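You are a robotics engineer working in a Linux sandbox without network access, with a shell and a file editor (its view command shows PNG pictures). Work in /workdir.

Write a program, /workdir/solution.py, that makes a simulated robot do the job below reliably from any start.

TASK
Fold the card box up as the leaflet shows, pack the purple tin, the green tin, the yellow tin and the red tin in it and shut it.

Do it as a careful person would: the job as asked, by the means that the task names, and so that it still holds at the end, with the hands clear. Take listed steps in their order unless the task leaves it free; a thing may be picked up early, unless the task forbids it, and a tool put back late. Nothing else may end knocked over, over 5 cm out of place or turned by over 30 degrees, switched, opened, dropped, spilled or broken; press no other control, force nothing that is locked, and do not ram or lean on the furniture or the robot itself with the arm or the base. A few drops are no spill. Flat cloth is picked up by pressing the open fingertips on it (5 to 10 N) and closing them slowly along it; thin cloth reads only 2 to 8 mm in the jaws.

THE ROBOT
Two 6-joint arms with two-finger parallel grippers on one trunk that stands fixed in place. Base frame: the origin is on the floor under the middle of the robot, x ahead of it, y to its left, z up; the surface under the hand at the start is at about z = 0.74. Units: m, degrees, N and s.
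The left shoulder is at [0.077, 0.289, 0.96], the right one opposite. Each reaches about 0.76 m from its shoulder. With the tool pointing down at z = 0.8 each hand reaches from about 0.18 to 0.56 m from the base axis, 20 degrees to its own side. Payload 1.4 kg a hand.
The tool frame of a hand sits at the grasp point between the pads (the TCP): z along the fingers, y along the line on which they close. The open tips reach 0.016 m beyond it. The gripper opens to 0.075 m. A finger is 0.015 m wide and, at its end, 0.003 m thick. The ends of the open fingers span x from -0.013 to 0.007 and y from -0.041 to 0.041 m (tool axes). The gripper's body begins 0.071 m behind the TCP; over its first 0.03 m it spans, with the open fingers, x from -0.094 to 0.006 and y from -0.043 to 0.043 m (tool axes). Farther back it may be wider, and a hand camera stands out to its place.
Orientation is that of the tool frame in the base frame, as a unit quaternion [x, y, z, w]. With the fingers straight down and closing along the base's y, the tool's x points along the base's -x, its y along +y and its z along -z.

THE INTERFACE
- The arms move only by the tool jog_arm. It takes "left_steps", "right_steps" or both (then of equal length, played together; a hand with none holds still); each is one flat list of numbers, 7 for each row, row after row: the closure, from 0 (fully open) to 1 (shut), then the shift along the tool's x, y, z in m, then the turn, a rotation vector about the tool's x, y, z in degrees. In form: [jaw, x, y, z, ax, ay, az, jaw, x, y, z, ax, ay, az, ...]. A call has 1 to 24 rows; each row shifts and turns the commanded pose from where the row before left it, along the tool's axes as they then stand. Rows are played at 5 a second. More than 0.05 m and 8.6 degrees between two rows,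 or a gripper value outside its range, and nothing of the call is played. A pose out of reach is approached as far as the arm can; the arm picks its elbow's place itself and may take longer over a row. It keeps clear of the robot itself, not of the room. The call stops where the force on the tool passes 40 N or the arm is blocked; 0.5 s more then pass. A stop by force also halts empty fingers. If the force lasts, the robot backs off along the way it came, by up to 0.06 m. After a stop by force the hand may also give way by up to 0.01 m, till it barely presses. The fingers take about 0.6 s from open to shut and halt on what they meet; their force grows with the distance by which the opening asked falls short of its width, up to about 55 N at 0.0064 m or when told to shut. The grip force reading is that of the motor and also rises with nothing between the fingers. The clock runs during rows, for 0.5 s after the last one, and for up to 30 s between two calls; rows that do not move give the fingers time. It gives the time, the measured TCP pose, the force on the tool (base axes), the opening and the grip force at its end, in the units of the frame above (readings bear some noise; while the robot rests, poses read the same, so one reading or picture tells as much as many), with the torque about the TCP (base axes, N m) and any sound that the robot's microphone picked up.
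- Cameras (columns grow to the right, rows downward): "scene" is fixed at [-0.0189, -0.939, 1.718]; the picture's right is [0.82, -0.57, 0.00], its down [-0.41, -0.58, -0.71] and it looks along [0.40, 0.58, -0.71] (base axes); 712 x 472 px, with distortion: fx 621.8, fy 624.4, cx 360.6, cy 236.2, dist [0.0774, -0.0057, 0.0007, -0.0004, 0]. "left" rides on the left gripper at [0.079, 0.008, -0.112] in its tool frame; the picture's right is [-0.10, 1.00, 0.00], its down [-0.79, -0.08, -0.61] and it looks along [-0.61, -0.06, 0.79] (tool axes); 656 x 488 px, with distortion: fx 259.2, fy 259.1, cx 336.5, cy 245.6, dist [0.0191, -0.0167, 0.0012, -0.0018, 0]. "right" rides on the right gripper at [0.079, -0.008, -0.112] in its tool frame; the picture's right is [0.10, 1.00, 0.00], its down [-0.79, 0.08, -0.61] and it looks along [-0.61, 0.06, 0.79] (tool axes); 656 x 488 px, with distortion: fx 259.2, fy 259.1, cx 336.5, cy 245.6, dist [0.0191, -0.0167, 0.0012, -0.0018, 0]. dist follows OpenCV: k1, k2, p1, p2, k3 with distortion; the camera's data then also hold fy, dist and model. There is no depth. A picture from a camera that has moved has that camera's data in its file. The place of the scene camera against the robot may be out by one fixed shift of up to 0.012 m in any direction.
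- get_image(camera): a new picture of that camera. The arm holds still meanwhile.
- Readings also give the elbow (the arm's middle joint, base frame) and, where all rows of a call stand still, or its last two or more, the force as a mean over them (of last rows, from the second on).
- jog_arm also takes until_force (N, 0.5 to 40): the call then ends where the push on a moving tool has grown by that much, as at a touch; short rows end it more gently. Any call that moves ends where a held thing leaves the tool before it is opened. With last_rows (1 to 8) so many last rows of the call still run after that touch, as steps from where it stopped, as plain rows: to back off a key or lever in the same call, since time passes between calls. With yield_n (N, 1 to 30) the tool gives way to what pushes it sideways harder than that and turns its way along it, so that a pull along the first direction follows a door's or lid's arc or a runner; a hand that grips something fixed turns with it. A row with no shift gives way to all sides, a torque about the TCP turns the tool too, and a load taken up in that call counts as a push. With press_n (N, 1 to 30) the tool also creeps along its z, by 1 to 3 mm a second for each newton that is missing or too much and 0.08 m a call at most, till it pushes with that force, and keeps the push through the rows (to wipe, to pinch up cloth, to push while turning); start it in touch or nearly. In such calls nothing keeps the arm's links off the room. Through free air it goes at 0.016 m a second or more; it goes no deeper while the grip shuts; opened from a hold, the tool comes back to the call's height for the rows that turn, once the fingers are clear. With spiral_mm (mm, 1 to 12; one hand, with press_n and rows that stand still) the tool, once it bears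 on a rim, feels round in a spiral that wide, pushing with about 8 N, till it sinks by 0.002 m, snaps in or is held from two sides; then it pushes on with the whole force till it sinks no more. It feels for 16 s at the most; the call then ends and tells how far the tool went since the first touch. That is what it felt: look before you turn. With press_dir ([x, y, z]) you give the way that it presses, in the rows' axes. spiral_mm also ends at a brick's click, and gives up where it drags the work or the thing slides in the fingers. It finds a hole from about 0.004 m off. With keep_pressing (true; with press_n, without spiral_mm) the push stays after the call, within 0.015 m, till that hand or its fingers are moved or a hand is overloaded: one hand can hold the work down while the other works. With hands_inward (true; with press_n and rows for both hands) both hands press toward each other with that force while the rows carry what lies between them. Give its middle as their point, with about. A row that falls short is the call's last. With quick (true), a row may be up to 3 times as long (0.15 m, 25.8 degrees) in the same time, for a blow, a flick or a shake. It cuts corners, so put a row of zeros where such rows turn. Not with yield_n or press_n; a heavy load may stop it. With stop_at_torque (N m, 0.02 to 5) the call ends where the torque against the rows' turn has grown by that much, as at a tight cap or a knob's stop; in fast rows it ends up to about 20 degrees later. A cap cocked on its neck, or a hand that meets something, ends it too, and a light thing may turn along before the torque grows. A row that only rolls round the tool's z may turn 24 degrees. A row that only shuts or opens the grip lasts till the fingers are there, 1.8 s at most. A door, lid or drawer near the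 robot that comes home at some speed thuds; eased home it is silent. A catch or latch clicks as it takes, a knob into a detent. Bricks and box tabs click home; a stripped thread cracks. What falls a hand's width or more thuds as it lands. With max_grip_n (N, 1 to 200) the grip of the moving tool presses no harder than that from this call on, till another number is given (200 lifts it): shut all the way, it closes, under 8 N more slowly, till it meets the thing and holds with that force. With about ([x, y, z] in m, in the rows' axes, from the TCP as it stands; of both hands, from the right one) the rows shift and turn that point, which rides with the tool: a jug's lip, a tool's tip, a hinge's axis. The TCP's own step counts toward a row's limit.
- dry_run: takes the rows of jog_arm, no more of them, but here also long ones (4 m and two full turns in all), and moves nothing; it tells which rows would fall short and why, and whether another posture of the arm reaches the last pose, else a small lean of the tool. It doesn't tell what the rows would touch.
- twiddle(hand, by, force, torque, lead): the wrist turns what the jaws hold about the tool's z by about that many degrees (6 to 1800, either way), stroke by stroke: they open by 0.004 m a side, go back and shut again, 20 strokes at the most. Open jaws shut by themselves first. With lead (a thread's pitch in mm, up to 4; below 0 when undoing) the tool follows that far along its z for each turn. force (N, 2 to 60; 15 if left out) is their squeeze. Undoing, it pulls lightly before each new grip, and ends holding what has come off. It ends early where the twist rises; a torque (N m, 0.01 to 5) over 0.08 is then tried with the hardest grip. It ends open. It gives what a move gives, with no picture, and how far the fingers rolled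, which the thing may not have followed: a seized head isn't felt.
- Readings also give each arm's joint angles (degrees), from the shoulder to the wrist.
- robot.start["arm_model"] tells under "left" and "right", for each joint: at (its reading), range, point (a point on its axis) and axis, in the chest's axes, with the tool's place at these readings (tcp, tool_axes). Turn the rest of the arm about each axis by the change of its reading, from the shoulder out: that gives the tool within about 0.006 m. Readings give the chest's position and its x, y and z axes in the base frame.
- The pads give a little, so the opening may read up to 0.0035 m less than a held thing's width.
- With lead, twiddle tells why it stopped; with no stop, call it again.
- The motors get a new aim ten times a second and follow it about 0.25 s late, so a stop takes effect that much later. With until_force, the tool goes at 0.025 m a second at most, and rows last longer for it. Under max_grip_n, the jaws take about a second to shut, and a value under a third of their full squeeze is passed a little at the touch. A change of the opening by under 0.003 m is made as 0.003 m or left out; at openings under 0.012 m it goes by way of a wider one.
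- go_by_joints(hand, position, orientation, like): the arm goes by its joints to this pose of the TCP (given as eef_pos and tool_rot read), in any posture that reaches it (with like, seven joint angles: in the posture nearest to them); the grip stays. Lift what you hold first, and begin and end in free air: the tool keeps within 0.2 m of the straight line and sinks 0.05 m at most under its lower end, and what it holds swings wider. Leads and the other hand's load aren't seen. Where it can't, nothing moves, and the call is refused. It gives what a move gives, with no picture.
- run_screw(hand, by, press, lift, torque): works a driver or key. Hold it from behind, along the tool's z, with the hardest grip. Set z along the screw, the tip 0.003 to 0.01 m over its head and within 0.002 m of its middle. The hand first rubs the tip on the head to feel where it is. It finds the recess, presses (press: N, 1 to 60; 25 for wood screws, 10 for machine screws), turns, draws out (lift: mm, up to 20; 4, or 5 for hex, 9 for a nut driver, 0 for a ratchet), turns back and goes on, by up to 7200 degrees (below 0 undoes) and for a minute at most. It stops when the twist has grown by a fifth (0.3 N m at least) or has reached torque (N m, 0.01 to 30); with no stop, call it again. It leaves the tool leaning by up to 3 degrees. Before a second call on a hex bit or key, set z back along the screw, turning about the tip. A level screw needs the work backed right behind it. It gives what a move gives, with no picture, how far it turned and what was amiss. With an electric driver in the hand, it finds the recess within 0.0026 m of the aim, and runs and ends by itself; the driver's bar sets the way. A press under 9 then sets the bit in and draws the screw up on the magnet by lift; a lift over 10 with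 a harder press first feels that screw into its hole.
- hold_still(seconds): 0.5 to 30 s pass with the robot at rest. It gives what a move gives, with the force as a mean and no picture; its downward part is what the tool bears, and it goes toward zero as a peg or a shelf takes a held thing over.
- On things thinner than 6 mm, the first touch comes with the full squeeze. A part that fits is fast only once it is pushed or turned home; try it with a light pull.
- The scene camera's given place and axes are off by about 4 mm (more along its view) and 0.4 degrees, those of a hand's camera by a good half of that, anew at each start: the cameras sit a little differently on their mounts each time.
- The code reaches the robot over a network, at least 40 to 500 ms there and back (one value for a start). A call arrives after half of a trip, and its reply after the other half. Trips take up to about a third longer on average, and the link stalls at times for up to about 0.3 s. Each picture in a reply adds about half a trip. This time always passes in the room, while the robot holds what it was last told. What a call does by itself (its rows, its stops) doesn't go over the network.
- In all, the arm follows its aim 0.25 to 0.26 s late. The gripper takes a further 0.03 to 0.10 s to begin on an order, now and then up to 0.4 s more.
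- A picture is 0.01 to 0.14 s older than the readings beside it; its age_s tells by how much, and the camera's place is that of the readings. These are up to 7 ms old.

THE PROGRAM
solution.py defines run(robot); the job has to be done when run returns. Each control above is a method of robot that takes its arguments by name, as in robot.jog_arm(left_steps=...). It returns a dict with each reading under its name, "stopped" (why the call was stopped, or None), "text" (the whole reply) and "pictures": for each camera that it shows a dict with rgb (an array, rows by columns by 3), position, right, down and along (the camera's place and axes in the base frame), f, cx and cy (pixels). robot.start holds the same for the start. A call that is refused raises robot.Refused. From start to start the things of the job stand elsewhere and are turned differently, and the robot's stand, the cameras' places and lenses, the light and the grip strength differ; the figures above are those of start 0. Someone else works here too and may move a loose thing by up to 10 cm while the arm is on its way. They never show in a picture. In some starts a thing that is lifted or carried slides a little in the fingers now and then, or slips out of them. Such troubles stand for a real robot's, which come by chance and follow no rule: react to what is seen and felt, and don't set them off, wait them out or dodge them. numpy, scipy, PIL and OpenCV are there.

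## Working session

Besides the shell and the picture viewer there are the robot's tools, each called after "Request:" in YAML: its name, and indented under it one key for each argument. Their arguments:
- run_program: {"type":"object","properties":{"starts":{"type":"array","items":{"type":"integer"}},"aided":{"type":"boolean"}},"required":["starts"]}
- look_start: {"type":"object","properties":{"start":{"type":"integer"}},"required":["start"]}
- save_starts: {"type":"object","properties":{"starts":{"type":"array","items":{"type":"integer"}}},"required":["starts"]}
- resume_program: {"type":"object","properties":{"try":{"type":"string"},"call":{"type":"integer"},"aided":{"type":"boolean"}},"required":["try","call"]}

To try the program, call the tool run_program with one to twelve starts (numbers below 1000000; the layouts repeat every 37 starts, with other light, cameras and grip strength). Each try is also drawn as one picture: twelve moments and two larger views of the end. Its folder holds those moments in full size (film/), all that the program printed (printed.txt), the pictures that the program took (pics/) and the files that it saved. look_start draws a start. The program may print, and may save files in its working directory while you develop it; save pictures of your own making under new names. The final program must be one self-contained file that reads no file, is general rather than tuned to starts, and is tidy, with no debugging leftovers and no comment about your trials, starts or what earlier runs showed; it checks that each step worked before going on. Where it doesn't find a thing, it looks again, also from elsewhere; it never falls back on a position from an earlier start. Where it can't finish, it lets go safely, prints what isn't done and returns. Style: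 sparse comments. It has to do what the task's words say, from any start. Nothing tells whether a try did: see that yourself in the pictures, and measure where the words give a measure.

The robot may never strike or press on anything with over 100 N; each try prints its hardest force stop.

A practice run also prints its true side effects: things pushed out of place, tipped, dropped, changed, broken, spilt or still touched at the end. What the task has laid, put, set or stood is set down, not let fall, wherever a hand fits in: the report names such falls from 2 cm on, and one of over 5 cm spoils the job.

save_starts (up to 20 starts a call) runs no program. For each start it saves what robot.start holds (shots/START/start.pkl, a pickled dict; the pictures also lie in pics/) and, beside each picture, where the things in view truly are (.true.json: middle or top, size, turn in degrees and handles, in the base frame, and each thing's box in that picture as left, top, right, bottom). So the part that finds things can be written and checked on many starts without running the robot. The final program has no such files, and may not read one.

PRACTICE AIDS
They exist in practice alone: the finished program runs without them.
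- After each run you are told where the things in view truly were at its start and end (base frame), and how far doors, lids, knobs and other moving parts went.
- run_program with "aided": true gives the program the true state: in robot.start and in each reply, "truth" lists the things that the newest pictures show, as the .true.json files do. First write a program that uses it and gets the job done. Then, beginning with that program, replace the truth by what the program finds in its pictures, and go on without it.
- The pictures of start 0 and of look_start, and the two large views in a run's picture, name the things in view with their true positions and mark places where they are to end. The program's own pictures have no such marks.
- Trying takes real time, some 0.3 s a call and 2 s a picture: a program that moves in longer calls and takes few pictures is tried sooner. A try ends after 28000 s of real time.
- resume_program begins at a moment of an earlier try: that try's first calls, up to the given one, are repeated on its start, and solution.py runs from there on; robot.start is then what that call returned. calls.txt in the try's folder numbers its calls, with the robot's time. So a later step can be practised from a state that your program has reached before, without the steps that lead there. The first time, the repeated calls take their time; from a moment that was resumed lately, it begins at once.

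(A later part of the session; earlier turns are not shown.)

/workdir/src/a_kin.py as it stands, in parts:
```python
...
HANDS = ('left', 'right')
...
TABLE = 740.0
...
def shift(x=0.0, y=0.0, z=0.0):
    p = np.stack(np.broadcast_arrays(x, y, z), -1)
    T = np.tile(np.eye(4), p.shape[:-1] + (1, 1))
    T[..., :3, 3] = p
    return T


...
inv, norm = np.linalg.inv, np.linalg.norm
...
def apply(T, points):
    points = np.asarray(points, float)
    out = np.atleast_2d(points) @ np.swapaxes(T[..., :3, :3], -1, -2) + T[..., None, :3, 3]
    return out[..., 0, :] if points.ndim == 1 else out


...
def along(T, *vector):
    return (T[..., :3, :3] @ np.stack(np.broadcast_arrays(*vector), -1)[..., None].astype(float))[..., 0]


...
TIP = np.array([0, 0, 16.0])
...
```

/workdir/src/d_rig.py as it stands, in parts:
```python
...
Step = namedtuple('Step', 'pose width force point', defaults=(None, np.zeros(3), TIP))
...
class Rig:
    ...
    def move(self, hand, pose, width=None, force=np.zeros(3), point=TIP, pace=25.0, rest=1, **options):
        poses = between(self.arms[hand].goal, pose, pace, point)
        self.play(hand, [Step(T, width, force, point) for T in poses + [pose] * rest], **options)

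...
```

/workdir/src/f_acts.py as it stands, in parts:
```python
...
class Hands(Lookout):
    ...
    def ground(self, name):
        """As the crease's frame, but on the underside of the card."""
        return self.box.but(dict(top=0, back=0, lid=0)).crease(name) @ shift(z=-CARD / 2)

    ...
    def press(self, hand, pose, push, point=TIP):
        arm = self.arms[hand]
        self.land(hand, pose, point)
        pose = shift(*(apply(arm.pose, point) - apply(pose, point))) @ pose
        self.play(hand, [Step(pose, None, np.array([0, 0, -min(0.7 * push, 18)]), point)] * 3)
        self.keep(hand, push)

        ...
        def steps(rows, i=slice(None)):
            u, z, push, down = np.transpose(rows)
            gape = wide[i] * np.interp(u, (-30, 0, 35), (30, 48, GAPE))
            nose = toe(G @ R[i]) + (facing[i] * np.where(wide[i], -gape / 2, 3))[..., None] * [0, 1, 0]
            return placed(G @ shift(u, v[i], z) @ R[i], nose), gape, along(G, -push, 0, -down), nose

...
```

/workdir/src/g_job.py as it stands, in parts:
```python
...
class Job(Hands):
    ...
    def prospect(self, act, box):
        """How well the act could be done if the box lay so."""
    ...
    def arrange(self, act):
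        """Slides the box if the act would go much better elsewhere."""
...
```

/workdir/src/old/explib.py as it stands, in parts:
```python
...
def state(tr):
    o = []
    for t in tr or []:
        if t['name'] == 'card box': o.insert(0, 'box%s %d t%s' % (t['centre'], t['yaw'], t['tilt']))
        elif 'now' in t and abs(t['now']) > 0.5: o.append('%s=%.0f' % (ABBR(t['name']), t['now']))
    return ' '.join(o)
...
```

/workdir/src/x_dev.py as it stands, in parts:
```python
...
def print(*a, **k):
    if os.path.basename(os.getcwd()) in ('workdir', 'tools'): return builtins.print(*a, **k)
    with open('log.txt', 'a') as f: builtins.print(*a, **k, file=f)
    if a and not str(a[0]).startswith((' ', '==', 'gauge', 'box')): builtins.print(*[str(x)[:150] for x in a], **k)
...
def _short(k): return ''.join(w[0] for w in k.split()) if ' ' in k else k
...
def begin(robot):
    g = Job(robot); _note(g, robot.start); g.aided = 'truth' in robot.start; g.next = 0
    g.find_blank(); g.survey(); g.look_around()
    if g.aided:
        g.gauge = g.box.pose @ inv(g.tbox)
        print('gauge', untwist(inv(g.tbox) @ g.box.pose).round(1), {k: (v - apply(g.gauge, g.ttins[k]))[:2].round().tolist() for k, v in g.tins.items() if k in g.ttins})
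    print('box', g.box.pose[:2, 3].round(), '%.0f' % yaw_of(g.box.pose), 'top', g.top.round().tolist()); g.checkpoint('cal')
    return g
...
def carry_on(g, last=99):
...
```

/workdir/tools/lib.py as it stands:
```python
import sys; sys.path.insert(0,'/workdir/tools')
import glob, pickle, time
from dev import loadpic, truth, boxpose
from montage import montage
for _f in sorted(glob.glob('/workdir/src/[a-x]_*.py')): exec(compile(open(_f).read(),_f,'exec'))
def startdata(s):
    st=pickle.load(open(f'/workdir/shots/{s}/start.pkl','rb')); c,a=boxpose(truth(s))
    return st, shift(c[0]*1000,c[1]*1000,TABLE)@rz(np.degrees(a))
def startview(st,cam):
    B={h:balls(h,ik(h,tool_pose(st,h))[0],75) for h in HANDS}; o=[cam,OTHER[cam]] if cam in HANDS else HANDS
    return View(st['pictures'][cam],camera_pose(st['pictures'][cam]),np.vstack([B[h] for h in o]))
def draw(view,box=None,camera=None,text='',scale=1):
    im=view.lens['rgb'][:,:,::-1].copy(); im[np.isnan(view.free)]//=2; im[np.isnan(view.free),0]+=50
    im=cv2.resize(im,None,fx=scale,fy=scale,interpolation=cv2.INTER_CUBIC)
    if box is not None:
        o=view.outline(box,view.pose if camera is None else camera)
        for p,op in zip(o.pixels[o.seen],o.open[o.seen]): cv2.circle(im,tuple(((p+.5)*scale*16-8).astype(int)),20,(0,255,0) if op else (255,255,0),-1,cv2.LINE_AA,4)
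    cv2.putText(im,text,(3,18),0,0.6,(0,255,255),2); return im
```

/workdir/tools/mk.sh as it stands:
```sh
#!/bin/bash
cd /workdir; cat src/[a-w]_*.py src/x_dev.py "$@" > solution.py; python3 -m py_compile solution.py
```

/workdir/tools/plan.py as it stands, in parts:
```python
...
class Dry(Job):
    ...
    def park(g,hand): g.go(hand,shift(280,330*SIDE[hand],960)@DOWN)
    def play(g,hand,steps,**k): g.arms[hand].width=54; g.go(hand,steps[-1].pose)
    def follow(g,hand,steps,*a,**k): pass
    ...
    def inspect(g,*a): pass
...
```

```bash
cd /workdir && cat src/e_eyes.py; cat src/b_box.py
```

```text
# The way, in the tool's axes, in which the camera has a clear view past the fingers.
GAZE = np.array([-0.235, 0, 0.972])
RAW_CAMERA, CAMERA, PLACE = [10] * 3 + [2.5] * 3, [2] * 3 + [0.5] * 3, [5, 5, 2]
Sighting = namedtuple('Sighting', 'hand q box weight place lens')


class Lookout(Rig):
    """Finds the things, calibrates the arms on the flat blank and keeps track of the box."""

    def __init__(self, robot):
        super().__init__(robot)
        self.sightings, self.places, self.top, self.doing = [], [], None, 'find the things'

    def view(self, hand, q=None, lens=None):
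        arm, other = self.arms[hand], self.arms[OTHER[hand]]
        q = arm.links if q is None else q
        return View(lens or arm.lens, arm.camera(q), np.vstack([arm.balls(q, arm.width), other.balls(other.links, other.width)]), self.top)

    def picture(self, hand):
        return self.view(hand, lens=self.call('get_image', camera=hand)['pictures'][hand])

    def sights(self, hand, targets, distances):
        """Joint angles in easy reach at which the hand's camera has one of the targets in plain view."""
        arm = self.arms[hand]
        index, roll, tilt, toward, far = (a[:, 0] for a in grid(range(len(targets)), range(-180, 180, 30), [12, 30, 45], range(0, 360, 45), distances))
        poses = placed(shift(*np.array(targets)[index].T) @ ori(roll, tilt, toward), arm.mount[:3, 3] + far[:, None] * GAZE)
        score = self.rate(hand, poses[:, None], GAPE, rise=0)
        return arm.solve(poses[(score > 0.9) & (apply(poses, TIP)[:, 2] > TABLE + 45)])[0]

    def find_blank(self):
        guess = shift(390, -100, TABLE)
        for attempt in range(4):
            views = {hand: self.picture(hand) for hand in HANDS}
            places = [locate([view], box_shape(Box(guess), view), guess, (200, 260, 45), (15, 5))[0] for view in views.values()]
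            fits = [fit_box(view, Box(place), RAW_CAMERA + [0] * 3, {}) for view, place in zip(views.values(), places)]
            best = np.argmax([fit.matched.sum() * sound(fit, 1) if fit else 0 for fit in fits])
            if sound(fits[best], 85):
                self.box, self.places = Box(places[best]), [places[best]]
                for hand in (HANDS[best], HANDS[1 - best]):
                    self.calibrate(hand, views[hand].lens)
                return
            for hand, arm in self.arms.items():
                self.move(hand, shift(z=20) @ arm.goal @ rz(20 * (-1) ** attempt * (attempt + 1) * SIDE[hand]))
        raise Trouble('found no flat box')

    def survey(self):
        """Looks at the blank in postures as unlike as may be."""
        x, y = self.box.pose[:2, 3]
        self.fixtures.update(leaflet=leaflet_solid(shift(x + 130, y, TABLE)), wall=wall_solid(min(y - 350, -450)))
        for hand in ('right', 'left'):
            arm, taken = self.arms[hand], len(self.sightings)
            targets = apply(self.box.pose, [(0, y + 70 * SIDE[hand], 0) for y in (-70, 30)])
            options = self.sights(hand, targets, [230, 310])
            tried, scale = [arm.q], np.array([2, 2, 2, 1, 1, 0.6])
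            while len(self.sightings) < taken + 7 and len(tried) < 12 and len(options):
                i = np.argmax(cdist(options * scale, tried * scale).min(1))
                q, options = options[i], np.delete(options, i, 0)
                view = self.view(hand, q)
                if view.outline(self.box, view.pose).seen.sum() > 90:
                    tried.append(q)
                    with suppress(Trouble):
                        self.go(hand, arm.true(q))
                        self.calibrate(hand, self.picture(hand).lens)
            if len(self.sightings) < taken + 4:
                raise Trouble(f'the {hand} camera lost the flat box')

    def look_around(self):
        """Finds the leaflet, the table's edges and the tins."""
        x, y = self.box.pose[:2, 3]
        views = [View(s.lens, self.arms[s.hand].camera(s.q), self.arms[s.hand].balls(s.q, GAPE)) for s in self.sightings]
        for hand in HANDS:
            with suppress(Trouble):
                self.park(hand)
        scene = self.call('get_image', camera='scene')['pictures']['scene']
        wide = views + [View(scene, camera_pose(scene), np.vstack([arm.balls(arm.q, arm.width) for arm in self.arms.values()]))]
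        foot = self.seek('leaflet', wide, leaflet_shape(), shift(x + 200, y, TABLE), (120, 180, 12), (10, 3))
        # The table reaches at least as far as the blank.
        blank = apply(self.box.pose, RIM)
        edges = []
        for heading, least in ((180, x - 130), (-90, blank[:, 1].min() + 20), (90, blank[:, 1].max() + 40)):
            axis = heading % 180 // 90
            guess = shift(*((least, y) if axis == 0 else (x, least)), TABLE) @ rz(heading) @ shift(80)
            pose, score = locate(wide, edge_shape(150 if axis else 280), guess, (130 * (1 - axis), 130 * axis, 0))
            print('  edge', heading, pose[:2, 3].round(), '%.2f' % score)  #d
            edges.append(pose[axis, 3] if score > 0.15 else least)
        self.top = np.array([edges[:2], (foot[0, 3], edges[2])])
        self.fixtures.update(leaflet=leaflet_solid(foot), wall=wall_solid(edges[1] - 20))
        views += self.glance(np.array([foot[0, 3] - 130, edges[2] - 70, TABLE]))
        for colour in HUES:
            self.find_tin(colour, views)

    def calibrate(self, hand, lens):
        arm = self.arms[hand]
        view = self.view(hand, lens=lens)
        fit = fit_box(view, self.box, RAW_CAMERA + [0] * 3, {})
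        if not sound(fit, 70):
            place = locate([view], box_shape(self.box, view), self.box.pose, (130, 130, 30))[0]
            fit = fit_box(view, Box(place), RAW_CAMERA + [0] * 3, {})
            if not sound(fit, 70):
                return
            if norm((place - self.box.pose)[:2, 3]) > 25:
                self.box = Box(place)
                self.places.append(place)
        weight = np.linalg.cholesky(inv(fit.covariance[:6, :6] + np.diag([1.0] * 3 + [0.17 ** 2] * 3))).T
        self.sightings.append(Sighting(hand, arm.q.copy(), inv(fit.camera) @ fit.box.pose, weight, len(self.places) - 1, lens))

        def unpack(z):
            return dict(zip(HANDS, z[:36].reshape(2, 18))), np.array(self.places) @ shift(z[36::3], z[37::3]) @ rz(z[38::3])

        def residual(z):
            cal, places = unpack(z)
            misses = [s.weight @ untwist(s.box @ inv(places[s.place]) @ self.arms[s.hand].camera(s.q, cal[s.hand])) for s in self.sightings]
            return np.concatenate([z[:36] / np.tile(CAL_SPREAD, 2)] + misses)

        guess = np.concatenate([self.arms[h].cal for h in HANDS] + [np.zeros(3 * len(self.places))])
        z = least_squares(residual, guess, loss='soft_l1', f_scale=2.0, x_scale=np.r_[CAL_SPREAD, CAL_SPREAD, [5, 5, 1] * len(self.places)], max_nfev=8).x
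        print('  cal', hand, fit.matched.sum(), fit.seen.sum(), untwist(inv(view.pose) @ fit.camera).round(1), 'rms %.2f' % residual(z)[36:].std())  #d
        cal, places = unpack(z)
        self.box.pose, self.places = places[-1], list(places)
        for arm in self.arms.values():
            arm.cal = cal[arm.hand]

    def glance(self, target):
        """A picture of a place from as steep above as may be, if there is one to be had."""
        hand = 'left' if target[1] > -80 else 'right'
        arm, options = self.arms[hand], self.sights(hand, [target], [260, 330])
        if len(options) == 0:
            return []
        steepness = -unit(target - arm.camera(options)[:, :3, 3])[:, 2]
        try:
            self.go(hand, arm.true(options[np.argmax(steepness - norm(options - arm.q, axis=1) / 1000)]), GAPE)
        except Trouble:
            self.withdraw()
        return [self.picture(hand)]

    def seek(self, what, views, shape, guess, spans, steps=(10, 3), likely=()):
        """Finds a thing in the pictures at hand, or else in new ones from elsewhere."""
        views = list(views)
        around = guess[:3, 3] + np.r_[spans[:2], 0] * [(0, 0.7, 0), (-0.3, 0, 0), (0, -0.6, 0), (0.4, 0.6, 0), (-0.5, 0.6, 0), (0.4, -0.2, 0)]
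        for target in [None, *likely, *around]:
            views += [] if target is None else self.glance(target)
            pose, score = locate(views, shape, guess, spans, steps) if views else (guess, 0)
            print('  seek', what, pose[:2, 3].round(), '%.2f' % score)  #d
            if score > 0.15:
                return pose
        raise Trouble('found no ' + what)

    def find_tin(self, colour, views=(), likely=()):
        spans = np.r_[(self.top[1] - self.top[0]) / 2 + [30, 60], 0]
        guess = shift(*self.top.mean(0) + [30, 0], TABLE)
        self.tins[colour] = self.seek(colour + ' tin', views, tin_shape(colour), guess, spans, (7, 3), likely)[:3, 3]

    def on_table(self, points, margin):
        return ((points[..., :2] > self.top[0] + margin) & (points[..., :2] < self.top[1] + [99, -margin])).all(-1)

    def doubts(self, loose=()):
        bent = [name for name, angle in self.box.angles.items() if angle or (name.endswith('ear') and self.box.angles[PANELS[name].parent] > 40)]
        return {name: 3 for name in bent + ['lid'] * ('back' in bent)} | {name: 4 for name in loose}

    def accept(self, fit):
        least = {name: -40 if name.endswith('ear') else 0 for name in PANELS} | (dict(back=0.5, lid=-5) if self.box.angles['back'] else {})
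        self.box = Box(fit.box.pose, {name: max(float(angle), least[name]) for name, angle in fit.box.angles.items()})

    def refit(self, view, doubts, without=()):
        """Fits the box where it was, or where it has been moved to."""
        def worth(fit):
            return fit.matched.sum() - 0.4 * fit.seen.sum() if sound(fit, 15) else 0

        best = fit_box(view, self.box, CAMERA + PLACE, doubts, without)
        if sound(best, 25, share=0.76):
            return best
        wide = fit_box(view, self.box, CAMERA + [18, 18, 4], doubts, without)
        for pose in [locate([view], box_shape(self.box, view), self.box.pose, (130, 130, 30))[0]] + ([wide.box.pose] if wide else []):
            fit = fit_box(view, Box(pose, self.box.angles), CAMERA + PLACE, doubts, without)
            if worth(fit) > 1.1 * worth(best) + 4:
                best = fit
        return best

    def look(self, hand):
        """Looks at the box from where the hand is about to work. Gives the move that sets planned poses right."""
        view = self.picture(hand)
        fit = self.refit(view, self.doubts())
        self.record('look', hand, view, fit)  #d
        if not sound(fit, 15):
            if fit and fit.matched.sum() < 0.4 * fit.seen.sum() > 16:
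                raise Trouble('the box does not look as it did')
            return np.eye(4)
        if norm(apply(inv(self.box.pose) @ fit.box.pose, RIM) - RIM, axis=1).mean() > 14:
            self.box.pose = fit.box.pose
            raise Trouble('the box has been moved')
        error = view.pose @ inv(fit.camera) @ fit.box.pose @ inv(self.box.pose)
        tip = apply(self.arms[hand].pose, TIP) - [0, 0, 25]
        self.box.pose = fit.box.pose
        return placed(shift(*apply(error, tip)) @ rz(yaw_of(error)), tip)

    def vantage(self, names, tried):
        """The hand and posture from which these creases and the box's place would be measured best."""
        wanted = moved_by(names) if names else moved_by(['base'])
        target = rim_points(panel_poses(self.box, np.eye(4)))[0][wanted].mean(0)
        target += 0.25 * (self.box.pose[:3, 3] - target)
        doubts, rated = self.doubts(names) | {name: 30 for name in names}, []
        spread = np.r_[CAMERA, PLACE, list(doubts.values())]
        for hand, arm in self.arms.items():
            options = self.sights(hand, [target], [210, 280])
            for q in np.random.default_rng(len(tried)).permutation(options)[:22]:
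                view = self.view(hand, q)
                outline = view.outline(self.box, view.pose)
                J = slopes(view, self.box, view.pose, list(doubts), np.zeros(len(spread)), outline)
                weight = np.where(outline.on_table, 0.3, np.where(CUT & (outline.cut > 1.5), 0.2, 0.02))[outline.seen]
                left = np.sqrt(np.diag(inv(J.T @ (J * weight[:, None]) + np.diag(spread ** -2.0))))
                cost = sum(left[9 + list(doubts).index(name)] for name in names) / max(len(names), 1) + left[6:9].sum() / 3
                cost += 20 / (1 + np.sum(outline.seen & wanted & CUT)) + 200 / (1 + outline.seen.sum()) + norm(q - arm.q) / 250
                cost += 3 * np.clip(1 - np.median(outline.slant[wanted]) / 0.35, 0, 1) * bool(names)
                rated.append((cost + 5 * sum(norm(view.pose[:3, 3] - eye) < 100 for eye in tried), hand, q))
        if not rated:
            raise Trouble('found no place to look from')
        return min(rated, key=lambda option: option[0])[1:]

    def inspect(self, *scans):
        """Measures the box's place and some creases. Each scan gives rows of angles that these might have."""
        names, tried, faint = [name for angles in scans for name in angles], [], []
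        for _ in range(6):
            hand, q = self.vantage(names, tried)
            tried.append(self.arms[hand].camera(q)[:3, 3])
            try:
                self.go(hand, self.arms[hand].true(q))
            except Trouble:
                self.withdraw()
                continue
            view = self.picture(hand)
            fit = self.measure(view, scans)
            self.record('inspect', hand, view, fit, scans)  #d
            if sound(fit, 30) and all(sound(fit, 6, moved_by(angles), 0.4) for angles in scans):
                found = np.array([fit.box.angles[name] for name in names])
                if all(sound(fit, 6, moved_by(angles), 0.62) for angles in scans) or any(abs(found - earlier).max() < 5 for earlier in faint):
                    return self.accept(fit)
                faint.append(found)
        raise Trouble('could not make out the box')

    def measure(self, view, scans):
        names = [name for angles in scans for name in angles]
        steady = {name: doubt for name, doubt in self.doubts().items() if name not in names}
        fit = self.refit(view, steady, names)
        if not sound(fit, 20):
            return None
        box = fit.box
        for i, angles in enumerate(scans):
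            box = box.but(scan(view, box, fit.camera, angles, [name for later in scans[i + 1:] for name in later]))
        return fit_box(view, box, CAMERA + PLACE, self.doubts(names))


# The blank lying flat: origin under the middle of the base, y toward the front wall, card from z = 0 to 3.

Panel = namedtuple('Panel', 'parent hinge heading outline')
CARD, WALL, TIN_RADIUS, TIN_HEIGHT, LEAFLET_LEAN = 3.0, 86.5, 27.5, 20.0, 19.0


def mirrored(half):
    return half + [(-x, y) for x, y in reversed(half)]


def blank():
    panels = {
        'base': Panel(None, (0, 0), 0, mirrored([(86.5, -86.5), (86.5, 86.5)])),
        'front': Panel('base', (0, 86.5), 90, mirrored([(88, 86.5), (88, 137.5)])),
        'top': Panel('front', (0, 137.5), 90, mirrored([(83, 137.5), (83, 144.4)])),
        'inner': Panel('top', (0, 144.4), 90, mirrored([(82, 144.4), (80.5, 194.5)])),
        'back': Panel('base', (0, -86.5), -90, mirrored([(88, -137.7), (88, -86.5)])),
        'lid': Panel('back', (0, -137.7), -90, mirrored([(81.7, -301), (81.7, -137.7)])),
        'tuck': Panel('lid', (0, -301), -90, mirrored([(65, -344.5), (76, -301)]))}
    ear = [(89.5, 83.2), (135.7, 83.2), (135.7, 124), (125.5, 143.4), (89.5, 143.4)]
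    wing = [(81.7, -294.5), (124.3, -279.5), (124.3, -191), (120, -183), (113, -170), (104, -159), (93, -149), (81.7, -144)]
    for s, end in ((-1, 'near '), (1, 'far ')):
        heading = 90 - 90 * s
        for name, parent, hinge, out, outline in (
                ('side', 'base', (86.5, 0), heading, [(86.5, -83.5), (137.7, -83.5), (137.7, 83.5), (86.5, 83.5)]),
                ('front ear', end + 'side', (112.6, 83.2), 90, ear),
                ('back ear', end + 'side', (112.6, -83.2), -90, [(x, -y) for x, y in reversed(ear)]),
                ('wing', 'lid', (81.7, -235), heading, wing)):
            panels[end + name] = Panel(parent, (s * hinge[0], hinge[1]), out, [(s * x, y) for x, y in outline[::s]])
    return panels


PANELS = blank()
CREASES = {name: shift(*p.hinge, CARD / 2) @ rz(p.heading) for name, p in PANELS.items()}
LENGTHS = {name: apply(inv(CREASES[name]), np.c_[p.outline, np.zeros(len(p.outline))])[:, 0].max() for name, p in PANELS.items()}
Solid = namedtuple('Solid', 'pose half rounding')


def family(*names):
    """These panels and all that hang on them."""
    children = [name for name, panel in PANELS.items() if panel.parent in names]
    return names + (family(*children) if children else ())


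class Box:
    def __init__(self, pose, angles=None):
        self.pose = pose
        self.angles = {name: 0.0 for name in PANELS} | (angles or {})

    def but(self, angles):
        return Box(self.pose, self.angles | angles)

    def pick(self, index):
        """Of angles that differ between ways and along them, the indexed part."""
        return Box(self.pose, {name: np.atleast_2d(a)[index if len(np.atleast_2d(a)) > 1 else (slice(None),) + index[1:]] if np.ndim(a) else a
                               for name, a in self.angles.items()})

    def panel(self, name):
        """Takes a panel's points from the flat blank to where they are now."""
        if name is None:
            return self.pose
        return self.crease(name) @ ry(-np.asarray(self.angles[name])) @ inv(CREASES[name])

    def crease(self, name):
        """On the crease: x outward in the plane of the panel it hangs on, z to the side that it folds to."""
        return self.panel(PANELS[name].parent) @ CREASES[name]

    def solids(self):
        out = {}
        for name, panel in PANELS.items():
            low, high = np.min(panel.outline, 0), np.max(panel.outline, 0)
            out[name] = Solid(self.panel(name) @ shift(*(low + high) / 2, CARD / 2), np.r_[high - low, CARD] / 2, 0)
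        return out


def distance(solid, points):
    d = np.abs(apply(inv(solid.pose), points)) - solid.half
    across = np.hypot(np.maximum(d[..., 0], 0), np.maximum(d[..., 1], 0)) - solid.rounding
    return np.hypot(np.maximum(across, 0), np.maximum(d[..., 2], 0)) + np.minimum(np.maximum(across, d[..., 2]), 0)


def tin_solid(place):
    return Solid(shift(*place[:2], place[2] + TIN_HEIGHT / 2), np.array([0, 0, TIN_HEIGHT / 2]), TIN_RADIUS)


def leaflet_solid(foot):
    return Solid(foot @ ry(LEAFLET_LEAN) @ shift(40, 0, 140), np.array([40, 230, 141]), 0)


def wall_solid(y):
    """Keeps the arm from what stands beyond the table's right end."""
    return Solid(shift(370, y - 200, 1000), np.array([600, 200, 500]), 0)


BOARD = Solid(shift(0, 0, 858), np.array([165, 480, 40]), 0)
FIXTURES = {'table': Solid(shift(400, 0, TABLE - 100), np.array([2000, 2000, 100]), 0), 'board': BOARD._replace(half=BOARD.half - [20, 0, 0])}
```

```bash
cd /workdir && ls runs/099_start9 | head -30; grep -n -i 'click\|heard' runs/099_start9/calls.txt | head; tail -30 runs/099_start9/log.txt | cut -c1-170; tail -3 runs/099_start9/calls.txt | cut -c1-300; cat tools/br.sh
```

```text
calls.txt
film
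film.png
log.txt
pics
printed.txt
see_0307.pkl
see_0383.pkl
solution.py
    10 R 52.4 polar 132 lag [ 1.  1. -2.] [ 2. -2. -7.]
 slid left stopped in row 3 (le
    12 R 45.7 polar 134 lag [1. 0. 0.] [-2.  2. -9.] front=90 top=14 inner=120 nfe=90 ffe=90 ns=84 fs=84
 slid left stopped in row 3 (le
  slack [-0.  1. -4.]
 slid left stopped in row 1 (le
  slack [-2.  2. -7.]
    14 R 41.3 polar 132 lag [-1. -1. -1.] [ 0.  0. -7.]
 slid left stopped in row 3 (le
    16 R 36.8 polar 131 lag [-0. -1. -1.] [-1.  1. -9.] front=90 top=25 inner=126 nfe=90 ffe=90 ns=86 fs=86
 slid left stopped in row 3 (le
  slack [-1.  1. -4.]
    18 R 34.1 polar 130 lag [-1.  0. -1.] [-0. -2. -5.]
 slid left stopped in row 3 (le
    20 R 29.8 polar 132 lag [1. 0. 0.] [-1.  2. -4.] front=90 top=40 inner=123 nfe=90 ffe=90 ns=87 fs=87
    22 R 25.9 polar 133 lag [-1.  0.  1.] [-1.  2. -5.]
    24 R 22.8 polar 131 lag [ 0. -0.  0.] [-0.  2. -3.]
    26 R 21.3 polar 132 lag [ 1.  2. -1.] [-0.  2. -3.]
  rolled w 9.0 d(-1 3 -0.3) ns=88 nfe=90 front=91 top=57 inner=122 fs=88 ffe=90
  astray right True [  2.9  -1.7   9.6 -10.5  10.7   3. ]
  astray right False [-0.2 -0.4 -0.2 -0.4  0.1 -0. ]
  look #383 right 70/99 fix [0.9 1.7 1.6] d(-1 0 0.2) 
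  land right -5 F -0.7 -> -4.8 [0.2 2.2 1.2] sag 2.9
  pressed [ -0.1 -50.2  57.7] [ -1.  -1. -34.]  d(-1 0 0.1) top=80 inner=100
  down 3 w 9.1 [  3.  -1. -14.] [ -0.  -1. -32.] 
  down 6 w 9.3 [  3.   0. -21.] [  0.  -1. -35.] 
  down 9 w 9.3 [  2.   0. -21.] [ -0.  -1. -36.] 
  light 4 w 9.4 [ -0.  -1. -33.]  d(-1 0 0.1) top=94 inner=86
  light 7 w 9.4 [ -1.  -1. -34.]  d(-1 0 0.1) top=94 inner=86
  light 10 w 9.4 [ -1.  -1. -34.]  d(-1 0 0.1) top=94 inner=86
407 744.9 s jog_arm
408 746.3 s jog_arm
409 747.9 s jog_arm
#!/bin/bash
# tools/br.sh RUN: one line per act
grep -v "^  cal \|^  seek\|^  edge\|checkpoint\|^  astray\|^  lag\|^   lag\|^  plan\|^  v \|^  tilt\|^  hold\|^  land\|^  roll \|^  why\|^  held\|^  ready\|^  push \|^  off\|^  down l\|^gauge\|^ slid" /workdir/runs/$1/log.txt | sed 's/  */ /g; s/\[ /[/g; s/\. / /g; s/\.\]/]/g; s/== fold the/==/; s/inspect/I/; s/ fix \[[^]]*\]//; s/ d([^)]*)~\?//; s/ left / l /; s/ right / r /' | grep -v "^ look #" | sed -n "/${2:-.}/,\$p" | cut -c1-${3:-95} | awk '/^==/ {printf "\n%s", $0; next} {printf " |%s", $0}'; echo
```

```bash
cd /workdir && for r in runs/09[2-7]_*; do echo $r; grep -B8 '^  u ' $r/log.txt | grep -E '^==|^  v .* most|^  u |plan start' | cut -c1-150 | awk '/^==/{n=$0} /plan start/{p=$0} /^  v /{v=$0} /^  u /{print substr(p,17), "|", v, "|", $0}' | sed 's/  */ /g' | cut -c1-190; done 2>/dev/null | grep -v 'side\|inner' | head -70
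```

```text
runs/092_start31
runs/093_start0
 near wing 1.50 cost 0.00 right | v 0 facing -1 cant 0 most 27 | u -25.8 [62. 62. 0. 62. 61. 60. 59. 58. 57.] d(-2 -1 -0.3) t1 nw=44
 far wing 1.50 cost 0.00 right | v 0 facing -1 cant 0 most 27 | u -27.9 [69. 69. 68. 68. 0. 67. 67. 66. 64. 63. 61.] d(1 1 0.1) t2 nbe=82 fw=49
runs/093_start23
 near wing 1.50 cost 0.00 right | v 0 facing 1 cant 0 most 27 | u -26.9 [66. 66. 0. 65. 65. 64. 63. 61. 60.] d(-1 2 0.2) nbe=84 nw=46
 far wing 1.50 cost 0.00 right | v 0 facing -1 cant 0 most 27 | u -25.8 [66. 65. 0. 65. 64. 64. 62. 61. 60.] d(-2 -0 -0.2) t2 fw=19
 tuck 1.43 cost 0.25 right | v -25 facing 1 cant 12 most 27 | u -26.2 [67. 67. 0. 66. 47.] d(-1 0 -0.2) t3 fs=89
 tuck 1.44 cost 0.25 right | v -25 facing 1 cant 12 most 27 | u -26.0 [68. 68. 0. 67. 67. 66. 64. 63. 61.] d(0 -0 -0.4) t3 tuck=49
runs/094_start0
 near wing 1.50 cost 0.00 right | v 0 facing -1 cant 0 most 27 | u -28.1 [68. 68. 0. 65. 43.] d(-2 1 -0.3) t1 fbe=81
 near wing 1.50 cost 0.05 right | v 25 facing 1 cant 0 most 27 | u -26.8 [63. 63. 0. 62. 61. 60. 60. 58. 57.] d(-0 2 -0.3) t1 nw=44
 far wing 1.50 cost 0.00 right | v 0 facing -1 cant 0 most 27 | u -27.3 [69. 67. 67. 0. 67. 66. 65. 63. 60. 57.] d(1 0 -0.8) t2 fs=90 fw=45
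 tuck 1.33 cost 0.25 right | v -25 facing 1 cant 12 most 27 | u -25.7 [69. 65. 65. 0. 64. 64. 63. 62. 61. 59.] d(1 -2 -0.1) t2 tuck=46
runs/094_start15
runs/094_start4
runs/095_start15
runs/096_start15
runs/097_start24
 far wing 1.50 cost 0.00 right | v 0 facing -1 cant 0 most 27 | u -26.1 [67. 66. 0. 66. 65. 64. 63. 62. 60.] d(0 -0 0.3) t1 fbe=81 fw=48
 tuck 0.56 cost 0.20 right | v 0 facing 1 cant 12 most 27 | u -25.7 [70. 65. 64. 0. 64. 64. 63. 62. 60. 59.] d(-1 -2 0.1) t1 tuck=46
runs/097_start34
 near wing 0.84 cost 0.47 right | v 25 facing -1 cant 25 most 27 | u -27.1 [67. 67. 0. 66. 66. 21.] d(-0 2 0.0) t1 fs=89
 near wing 1.49 cost 0.37 right | v 0 facing -1 cant 12 most 22 | u -26.5 [65. 65. 0. 64. 64. 39.] d(-2 -0 -0.0) t1 front=89 fs=89
runs/097_start9
 far wing 1.50 cost 0.00 right | v 0 facing -1 cant 0 most 27 | u -26.8 [66. 66. 0. 65. 65. 64. 63. 62. 60.] d(-6 -0 -0.3) t1 lid=0 fw=44
 tuck 1.36 cost 0.25 right | v -25 facing 1 cant 12 most 27 | u -26.2 [67. 65. 65. 0. 65. 64. 62. 61. 58. 55.] d(-0 -0 0.1) t1 top=86 tuck=46 fbe=84
```

```bash
cd /workdir && for r in runs/08[4-9]_* runs/09[0-7]_*; do if grep -q 'pressed' $r/log.txt 2>/dev/null; then echo $r; grep -E '^  (rolled|pressed|down [0-9]|light|clicked|both)' $r/log.txt | sed 's/  */ /g; s/d([^)]*)//' | cut -c1-150; fi; done; cat runs/099_start9/printed.txt | tail -20 | cut -c1-200
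```

```text
runs/084_start8
 rolled w 9.0  ns=88 nfe=90 inner=121 front=90 top=58 fs=88 ffe=90
 pressed [ -2. -49.1 56.2] [ -1. 1. -29.]  inner=100 top=80
runs/086_start31
 rolled w 9.2  ns=88 nfe=90 front=90 top=58 inner=121 fbe=-32 ffe=90
 pressed [ -2.2 -50.4 57.7] [ 0. 2. -29.]  fbe=-32
 down 3 w 8.4 [ 3. -2. -14.] [ 1. 2. -29.] 
 down 6 w 8.6 [ 6. -3. -25.] [ 1. 1. -29.] 
 down 9 w 8.9 [ 5. -1. -27.] [ 1. 2. -29.] heard: click, click
runs/089_start31
 rolled w 9.2  ns=88 nfe=90 front=90 top=58 inner=121 fs=88 ffe=90
 pressed [ 1.7 -48.8 59.1] [ 1. 2. -32.]  
 down 3 w 8.6 [ 3. -3. -15.] [ -0. 1. -32.] 
 down 6 w 8.9 [ 6. -2. -23.] [ 1. 1. -31.] heard: click, click
 clicked  top=83 inner=98
 both [-6. 18.5 58.6] [ -2. 2. -21.] [ 1. 0. -34.]  top=94 inner=86
runs/093_start0
 rolled w 9.2  ns=88 nfe=90 front=90 top=58 inner=121 fs=88 ffe=90
 pressed [ 0.1 -50.1 54.8] [ 1. 0. -34.] heard: click, click  top=81 inner=100
 clicked  top=81 inner=99
 both [-2.5 39.6 58.5] [ -1. -1. -24.] [ 1. -0. -33.]  top=94 inner=86
runs/093_start23
 rolled w 8.7  ns=88 nfe=90 front=90 top=58 inner=121 fs=88 ffe=90
 pressed [ -1.1 -52.1 56.8] [ -3. -1. -33.]  
 down 3 w 8.9 [ 1. -0. -9.] [ -2. -1. -31.] heard: click, click
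 clicked  top=82 inner=99
 both [-6.4 19.2 58.9] [ -1. 2. -21.] [ -2. -1. -33.]  top=92 inner=89
runs/094_start0
 rolled w 10.2  ns=88 nfe=90 front=90 top=54 inner=122 fs=88 ffe=90
 pressed [ -1.5 -50.6 54.7] [ 0. 2. -33.]  top=77 inner=103
 down 3 w 9.3 [ 3. -2. -18.] [ 0. 2. -30.] heard: click, click
 clicked  top=95 inner=86
 both [-5.2 28.5 60.3] [ -1. -1. -21.] [ 1. 2. -36.]  top=95 inner=86
runs/096_start15
 rolled w 10.2  t1 ns=88 nfe=90 inner=121 top=57 front=90 fbe=-1 fs=88
 pressed [ -4.9 -51.4 51. ] [ -1. 0. -33.] heard: click, click  inner=100 top=80 fbe=-1
 clicked  inner=100 top=80 fbe=-1
 both [-2. 29.3 59.5] [ 2. 1. -20.] [ -1. -1. -32.]  inner=91 top=90 fbe=-1
runs/097_start24
 rolled w 9.0  ns=88 front=90 nfe=90 fs=88 top=58 inner=121 ffe=90
 pressed [ -7.7 -47.7 54.8] [ 0. 1. -33.]  top=76 inner=105
 down 3 w 9.3 [ 1. -0. -15.] [ 1. 1. -31.] heard: click, click
 clicked  top=94 inner=87
 both [-7.8 30.4 58. ] [ 1. 1. -22.] [ 2. 0. -34.]  top=95 inner=86
runs/097_start34
 rolled w 9.9  ns=88 front=90 nfe=90 top=56 inner=122 fs=88 ffe=90
 pressed [ -2.5 -49.1 55.3] [ -4. -1. -34.]  
 down 3 w 8.6 [ 2. -1. -17.] [ -4. -1. -33.] 
 down 6 w 8.8 [ 5. -4. -26.] [ -3. -1. -31.] heard: click, click
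 clicked  top=87 inner=94
 both [-14.5 6.2 41.2] [ 0. 1. -3.] [ -2. -1. -34.]  top=94 inner=87
runs/097_start9
 rolled w 10.2  nfe=90 front=90 top=54 inner=122 fs=88
 pressed [ -2.1 -53.8 57.6] [ 1. 1. -34.]  t1 
 down 3 w 9.0 [ 0. -0. -17.] [ -1. 0. -33.] heard: click, click
 clicked  top=81 inner=100
 both [-9.9 29.2 56.3] [ -0. 2. -22.] [ -1. -0. -32.]  top=94 inner=86
```

```bash
cd /workdir
tools/e <<'E'
sub('f', """        self.move(hand, poses[0], pace=12)
        bias = self.follow(hand, steps[:18])""", """        self.move(hand, poses[0], pace=12)
        self.heard = ''
        bias = self.follow(hand, steps[:18])""")
sub('f', """        loose, self.heard = self.box.angles, ''
""", """        loose = self.box.angles
""")
sub('f', """        print('  rolled w %.1f' % self.arms[hand].width, self.state('right'))  #d""", """        print('  rolled w %.1f' % self.arms[hand].width, self.heard, self.state('right'))  #d""")
cut('f', """        if self.heard.count('click') > 1:
            print('  clicked'""", """        self.play('left', [Step(left.goal, 30)] * 3, max_grip_n=200)""", """        print('  clicked', self.state('right'))  #d
        # The tabs catch before the top lies flat, which takes both hands.
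        ridge = shift(*along(self.box.pose, 0, -2, TABLE + 55 - apply(pinch, TIP)[2])) @ pinch
        self.play('left', [Step(pinch, 25)] * 3, max_grip_n=200)
        self.move('left', shift(z=14) @ ridge)
        self.play('left', [Step(left.goal, 0)] * 3)
        with suppress(Trouble):
            self.press('left', ridge, 22)
        print('  both', apply(inv(self.ground('front')) @ left.pose, TIP).round(1), left.force.round(), right.force.round(), self.heard, self.state('right'))  #d
""")
sub('f', "max_grip_n=(11.5 if lean < 14 else 9.3)", "max_grip_n=(12.3 if lean < 14 else 9.3)")
sub('f', "cost = abs(cant) / 60 + (max(leans) - most) / 30", "cost = abs(cant) / 45 + (max(leans) - most) / 30")
sub('g', "act, lambda: self.inspect(states), 7)", "act, lambda: self.inspect(states), 12)")
sub('g', """        here = self.prospect(act, self.box)
        if here > 0.1 - 0.5 * bool(self.setbacks) or not walls:""", """        here = self.prospect(act, self.box) + 0.2 * bool(self.setbacks) - 0.35 * max(self.setbacks - 1, 0)
        if here > 0.25 or not walls:""")
E
sed -n '/def latch/,/def tipped/p' src/f_acts.py; cat tools/plan.py; cat tmp/full.py
```

```text
    def latch(self, pose):
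        """The right hand presses on the wall's top while the left one, which pinches it, draws the tabs down into their slots."""
        left, right = self.arms['left'], self.arms['right']
        self.press('right', self.approach('right', shift(z=25) @ pose, 0) @ pose, 34)
        print('  pressed', apply(inv(self.ground('front')) @ right.pose, TIP).round(1), right.force.round(), self.heard, self.state('right'))  #d
        pinch = left.goal
        for depth, pull in ((3, 8), (6, 13), (9, 14)):
            if self.heard.count('click') < 2:
                self.play('left', [Step(shift(z=-depth) @ pinch, 0, np.array([0, 0, -pull]))] * 3)
                print('  down', depth, 'w %.1f' % left.width, left.force.round(), right.force.round(), self.heard)  #d
                self.keep('right', 34)
        for grip in (4, 7, 10):
            if self.heard.count('click') < 2:
                self.play('left', [Step(shift(z=-5) @ pinch, 18)] * 4 * (grip == 4) + [Step(shift(z=-5) @ pinch, 0)] * 7, max_grip_n=grip)
                print('  light', grip, 'w %.1f' % left.width, right.force.round(), self.heard, self.state('right'))  #d
        pinch = left.pose
        self.play('left', [Step(pinch)] * 2)
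        print('  clicked', self.state('right'))  #d
        # The tabs catch before the top lies flat, which takes both hands.
        ridge = shift(*along(self.box.pose, 0, -2, TABLE + 55 - apply(pinch, TIP)[2])) @ pinch
        self.play('left', [Step(pinch, 25)] * 3, max_grip_n=200)
        self.move('left', shift(z=14) @ ridge)
        self.play('left', [Step(left.goal, 0)] * 3)
        with suppress(Trouble):
            self.press('left', ridge, 22)
        print('  both', apply(inv(self.ground('front')) @ left.pose, TIP).round(1), left.force.round(), right.force.round(), self.heard, self.state('right'))  #d
        self.play('left', [Step(left.goal, 30)] * 3, max_grip_n=200)
        self.let_go('left', 60 if apply(left.pose, TIP)[2] < TABLE + 45 else 25)
        self.let_go('right')

    def tipped(self, angle):
"""Planning only: python3 tools/plan.py [-v] starts..."""
exec(open('/workdir/tools/lib.py').read())
ROOM=pickle.load(open('/workdir/tmp/leaflets.pkl','rb'))
import builtins
class Dry(Job):
    verbose=False
    def __init__(g,s):
        st,B=startdata(s); Job.__init__(g,type('R',(),{'start':st})); g.box=Box(B); L,(near,left,right)=ROOM[s]; T=truth(s); g.log=[]
        if s==26: L=shift(642,-75,TABLE)
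        left=round((left-22)/50)*50+22 if s not in(26,24,19) else right+745; near=near if near>100 else 120 if s==12 else 170
        g.top=np.array([(near,left-745),(L[0,3],left)]); g.fixtures.update(leaflet=leaflet_solid(L),wall=wall_solid(left-765))
        g.tins={c:np.array(T[c+' tin']['centre'])*1000-[0,0,10] for c in HUES}
        for h in HANDS: g.go(h,shift(280,330*SIDE[h],960)@DOWN)
    def go(g,hand,pose,width=None):
        a=g.arms[hand]; a.q=a.aim=a.solve(pose)[0]; a.command=fk(hand,a.q)
    def park(g,hand): g.go(hand,shift(280,330*SIDE[hand],960)@DOWN)
    def play(g,hand,steps,**k): g.arms[hand].width=54; g.go(hand,steps[-1].pose)
    def follow(g,hand,steps,*a,**k): pass
    def land(g,hand,pose,point=None): g.go(hand,pose); return 0
    def look(g,hand): return np.eye(4)
    def inspect(g,*a): pass
    def bring(g,colour,targets,costs):
        gen=Job.bring(g,colour,targets,costs); next(gen); L=gen.gi_frame.f_locals; g.fetched=targets[L['target'][L['i'],0]]
        if len(targets)>1 and not getattr(g,'quiet',0): g.log.append(('- F%.0f,%.0f'%tuple(g.fetched[:2]),-2,0))
        yield
    def spot(g,hand,colour,place): return place
    def checkpoint(g,n): pass
    def planned(g,what,score,cost,text):
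        if getattr(g,'quiet',0): return
        g.log.append((what,score,cost))
        if g.verbose: builtins.print('  plan',what,'%.2f cost %.2f'%(score,cost),text)
    def until(g,what,done,act,check,tries=4):
        for _ in range(2):
            if done(): break
            B=g.box.pose; n=len(g.log); g.arrange(act)
            if g.box.pose is not B: g.log[n:]=[('-> %.0f,%.0f,%.0f'%(*g.box.pose[:2,3],yaw_of(g.box.pose)),-2,0)]
            n=len(g.log)
            try: next(act())
            except Unreachable as e:
                if g.verbose: builtins.print(e)
                g.log[n:]=[(what,-1,0)]
            g.busy.clear(); g.fake(what)
    def perform(g,slide):
        next(slide()); B=slide.args[1]
        g.tins.update({c:apply(B@inv(g.box.pose),p) for c,p in g.tins.items() if g.inside(p)}); g.box.pose=B
    def fake(g,what):
        A=g.box.angles; n=what.split('the ')[1]
        if n=='front wall': A.update(LATCHED|{e+k:90 for e in('near ','far ') for k in('side','front ear')})
        elif n=='back wall': A['back']=29
        elif n=='lid flat': A['back']=3
        elif n=='lid': A.update(back=88,lid=94)
        elif 'tin' in n: g.tins[n[:-4]]=apply(g.box.pose,[*SPOTS[n[:-4]],3]) if 'pack' in what else g.fetched
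        elif n.endswith('ear'): A[n]=84
        else: A[n]=19 if A[n]<8 else 85 if 'side' in n else 96 if 'wing' in n else 48 if n=='inner' else 58
def code(what):
    if what[0]=='-': return what.replace(' ','')
    w=what.split(); return ('p' if w[0]=='start' else '')+''.join(x[0] for x in w[2:]).upper()
def report(s,g):
    B=startdata(s)[1]
    builtins.print('%2d %3.0f %4.0f %3.0f lf%3.0f |'%(s,B[0,3],B[1,3],yaw_of(B),g.top[1,0]-B[0,3]),' '.join('%s%s'%(code(w),'' if sc==-2 else '!' if sc<0 else ':%.1f'%sc+('c%.1f'%c if c>1 else '')) for w,sc,c in g.log if sc<0.3 or c>1.6),flush=True)
if __name__=='__main__':
    args=sys.argv[1:]; Dry.verbose='-v' in args
    if not Dry.verbose: print=lambda *a,**k:None
    else: Dry.explain=0.3
    for s in [int(a) for a in args if a!='-v']:
        g=Dry(s)
        for step in g.steps(): step()
        report(s,g)
def run(robot):
    g = begin(robot); carry_on(g)
    print('  end', g.state('left'), {_short(k): round(v) for k, v in g.ta.items()})
```

```bash
cd /workdir && cat > tmp/full.py <<'E'
def run(robot):
    g = begin(robot); carry_on(g)
    for hand in HANDS:
        with suppress(Trouble): g.park(hand)
    print('  end', g.state('scene'), {_short(k): round(v) for k, v in getattr(g, 'ta', {}).items()})
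E
export OMP_NUM_THREADS=1; (timeout 560 python3 tools/plan.py 34 12 26 > tmp/p1.txt 2>&1 &) ; timeout 560 python3 tools/plan.py 19 3 6 > tmp/p2.txt 2>&1; sleep 5; cat tmp/p1.txt tmp/p2.txt
```

```text
34 316 -121   4 lf223 | ->390,-80,0 ->370,-92,5 ->370,-104,-5 ->400,-8,-5 ->400,-8,-10 ->390,-44,-5
12 255  -97  -8 lf233 | ->360,-56,-10 NS:0.2c1.1 ->340,-20,-5 ->360,-32,-10 ->370,28,-10 ->330,28,0 NW:0.3c10.0 ->350,-20,-15 ->380,28,-5 PT:0.1
19 428 -162 -11 lf200 | ->390,-80,-10 ->420,16,5 ->400,16,0
 3 369 -141   4 lf170 | ->320,-116,-10 ->400,-128,-15 ->380,-68,0 ->380,-116,-20 ->390,-8,-5 ->390,-32,-15
```

```bash
cd /workdir && cat tmp/p1.txt tmp/p2.txt; export OMP_NUM_THREADS=1; (timeout 400 python3 tools/plan.py -v 34 > tmp/p1.txt 2>&1 &) ; timeout 400 python3 tools/plan.py -v 3 > tmp/p2.txt 2>&1; sleep 20; grep -v why tmp/p1.txt | cut -c1-110; echo; grep -v why tmp/p2.txt | cut -c1-110
```

```text
34 316 -121   4 lf223 | ->390,-80,0 ->370,-92,5 ->370,-104,-5 ->400,-8,-5 ->400,-8,-10 ->390,-44,-5
12 255  -97  -8 lf233 | ->360,-56,-10 NS:0.2c1.1 ->340,-20,-5 ->360,-32,-10 ->370,28,-10 ->330,28,0 NW:0.3c10.0 ->350,-20,-15 ->380,28,-5 PT:0.1
19 428 -162 -11 lf200 | ->390,-80,-10 ->420,16,5 ->400,16,0
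 3 369 -141   4 lf170 | ->320,-116,-10 ->400,-128,-15 ->380,-68,0 ->380,-116,-20 ->390,-8,-5 ->390,-32,-15
  plan start the far side 1.50 cost 0.00 right
  plan fold the far side 1.02 cost 0.76 work 1.06 hold 1.50 gap 1.02
  arrange -inf -> 0.13 ('far side', array([390., -80.]), 0)
  plan slide the box 1.50 cost 0.00 right
  plan start the near side 1.50 cost 0.00 right
  arrange 0.09 -> 0.05 ('far side', array([370., -92.]), 5)
  plan slide the box 1.50 cost 0.00 right
  plan fold the near side 0.94 cost 0.63 work 0.95 hold 1.20 gap 0.94
  plan start the inner 1.21 cost 0.30 right
  plan fold the inner 0.68 cost 0.57 work 0.68 hold 1.15 gap 1.03
  plan fold the near front ear 1.01 cost 0.60 work 1.01 hold 1.50 gap 3.92
  plan fold the far front ear 0.93 cost 0.07 work 0.93 hold 1.50 gap 3.90
  arrange -inf -> -0.31 ('near side', array([ 370., -104.]), -5)
  plan slide the box 1.50 cost 0.00 left
  plan press the tabs home 0.86 cost 0.87 work 0.98 hold 1.34 gap 0.86
  plan fold the front wall 0.92 cost 0.41 work 0.92 hold 1.40 gap 0.99
  plan fold the near back ear 0.73 cost 0.43 work 0.76 hold 0.88 gap 0.73
  plan fold the far back ear 1.03 cost 0.43 work 1.11 hold 1.03 gap 1.12
  plan fold the back wall 1.50 cost 0.21 work 1.50 hold 1.50 gap 2.12
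  plan lay the lid flat 1.46 cost 0.00 work 1.50 hold 1.46 gap 3.50
  plan start the near wing 0.84 cost 0.61 right
  arrange -0.44 -> 0.31 ('near side', array([400.,  -8.]), -5)
  plan slide the box 1.50 cost 0.00 left
  plan fold the near wing 1.05 cost 0.76 work 1.07 hold 1.28 gap 1.05
  plan start the far wing 1.18 cost 0.00 right
  arrange -0.12 -> 0.14 ('near side', array([400.,  -8.]), -10)
  plan slide the box 1.50 cost 0.00 left
  plan fold the far wing 0.93 cost 0.80 work 0.97 hold 0.93 gap 1.15
  plan start the tuck 1.17 cost 0.32 right
  plan fold the tuck 1.40 cost 0.48 work 1.50 hold 1.40 gap 1.65
  plan fold the back wall 1.50 cost 0.18 work 1.50 hold 1.50 gap 1.70
  plan move the purple tin 0.55 cost 0.07 left
  plan move the green tin 0.62 cost 0.30 left
  plan move the yellow tin 0.55 cost 0.07 left
  arrange -0.14 -> 0.01 ('near side', array([390., -44.]), -5)
  plan slide the box 1.50 cost 0.00 left
  plan move the red tin 0.49 cost 0.45 left
  plan shut the lid 0.73 cost 0.32 work 0.73 hold 0.81 gap 0.73
34 316 -121   4 lf223 | ->390,-80,0 ->370,-92,5 ->370,-104,-5 ->400,-8,-5 ->400,-8,-10 ->390,-44,-5

  plan start the near side 0.73 cost 0.56 right
  plan fold the near side 1.16 cost 0.77 work 1.50 hold 1.16 gap 1.20
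  plan start the far side 1.15 cost 0.00 right
  arrange -0.45 -> -0.32 ('near side', array([ 320., -116.]), -10)
  plan slide the box 1.01 cost 0.38 right
  plan fold the far side 1.04 cost 0.91 work 1.08 hold 1.04 gap 1.25
  plan start the inner 1.02 cost 0.59 left
  arrange 0.08 -> -0.06 ('far side', array([ 400., -128.]), -15)
  plan slide the box 1.21 cost 0.00 right
  plan fold the inner 0.99 cost 0.57 work 1.15 hold 1.15 gap 0.99
  plan fold the near front ear 0.93 cost 0.07 work 0.93 hold 1.50 gap 2.15
  arrange -inf -> 0.16 ('near side', array([380., -68.]), 0)
  plan slide the box 1.50 cost 0.00 right
  plan fold the far front ear 0.93 cost 0.07 work 0.93 hold 1.50 gap 1.99
  arrange -inf -> -0.24 ('near side', array([ 380., -116.]), -20)
  plan slide the box 1.50 cost 0.00 left
  plan press the tabs home 0.91 cost 0.76 work 1.06 hold 1.24 gap 0.91
  plan fold the front wall 0.90 cost 0.36 work 1.01 hold 1.09 gap 0.90
  arrange -0.25 -> 0.37 ('near side', array([390.,  -8.]), -5)
  plan slide the box 1.50 cost 0.00 left
  plan fold the near back ear 0.96 cost 0.28 work 1.11 hold 0.96 gap 0.99
  plan fold the far back ear 0.74 cost 0.28 work 0.81 hold 0.82 gap 0.74
  plan fold the back wall 1.50 cost 0.10 work 1.50 hold 1.50 gap 3.03
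  plan lay the lid flat 1.46 cost 0.00 work 1.50 hold 1.46 gap 3.90
  plan start the near wing 1.28 cost 0.05 right
  plan fold the near wing 1.05 cost 0.76 work 1.07 hold 1.28 gap 1.05
  plan start the far wing 1.26 cost 0.00 right
  arrange -0.19 -> -0.02 ('near side', array([390., -32.]), -15)
  plan slide the box 1.50 cost 0.00 left
  plan fold the far wing 0.84 cost 0.74 work 1.50 hold 0.86 gap 0.84
  plan start the tuck 0.68 cost 0.05 right
  plan fold the tuck 0.99 cost 0.42 work 0.99 hold 1.40 gap 1.55
  plan fold the back wall 1.33 cost 0.18 work 1.50 hold 1.33 gap 1.96
  plan move the purple tin 0.72 cost 0.30 left
  plan move the green tin 0.94 cost 0.00 right
  plan move the yellow tin 0.60 cost 0.15 left
  plan move the red tin 0.52 cost 0.00 left
  plan shut the lid 0.76 cost 0.20 work 0.76 hold 0.81 gap 0.78
 3 369 -141   4 lf170 | ->320,-116,-10 ->400,-128,-15 ->380,-68,0 ->380,-116,-20 ->390,-8,-5 ->390,-32,-15
```

```bash
cd /workdir && tools/mk.sh tmp/full.py
```

```text
(no output)
```

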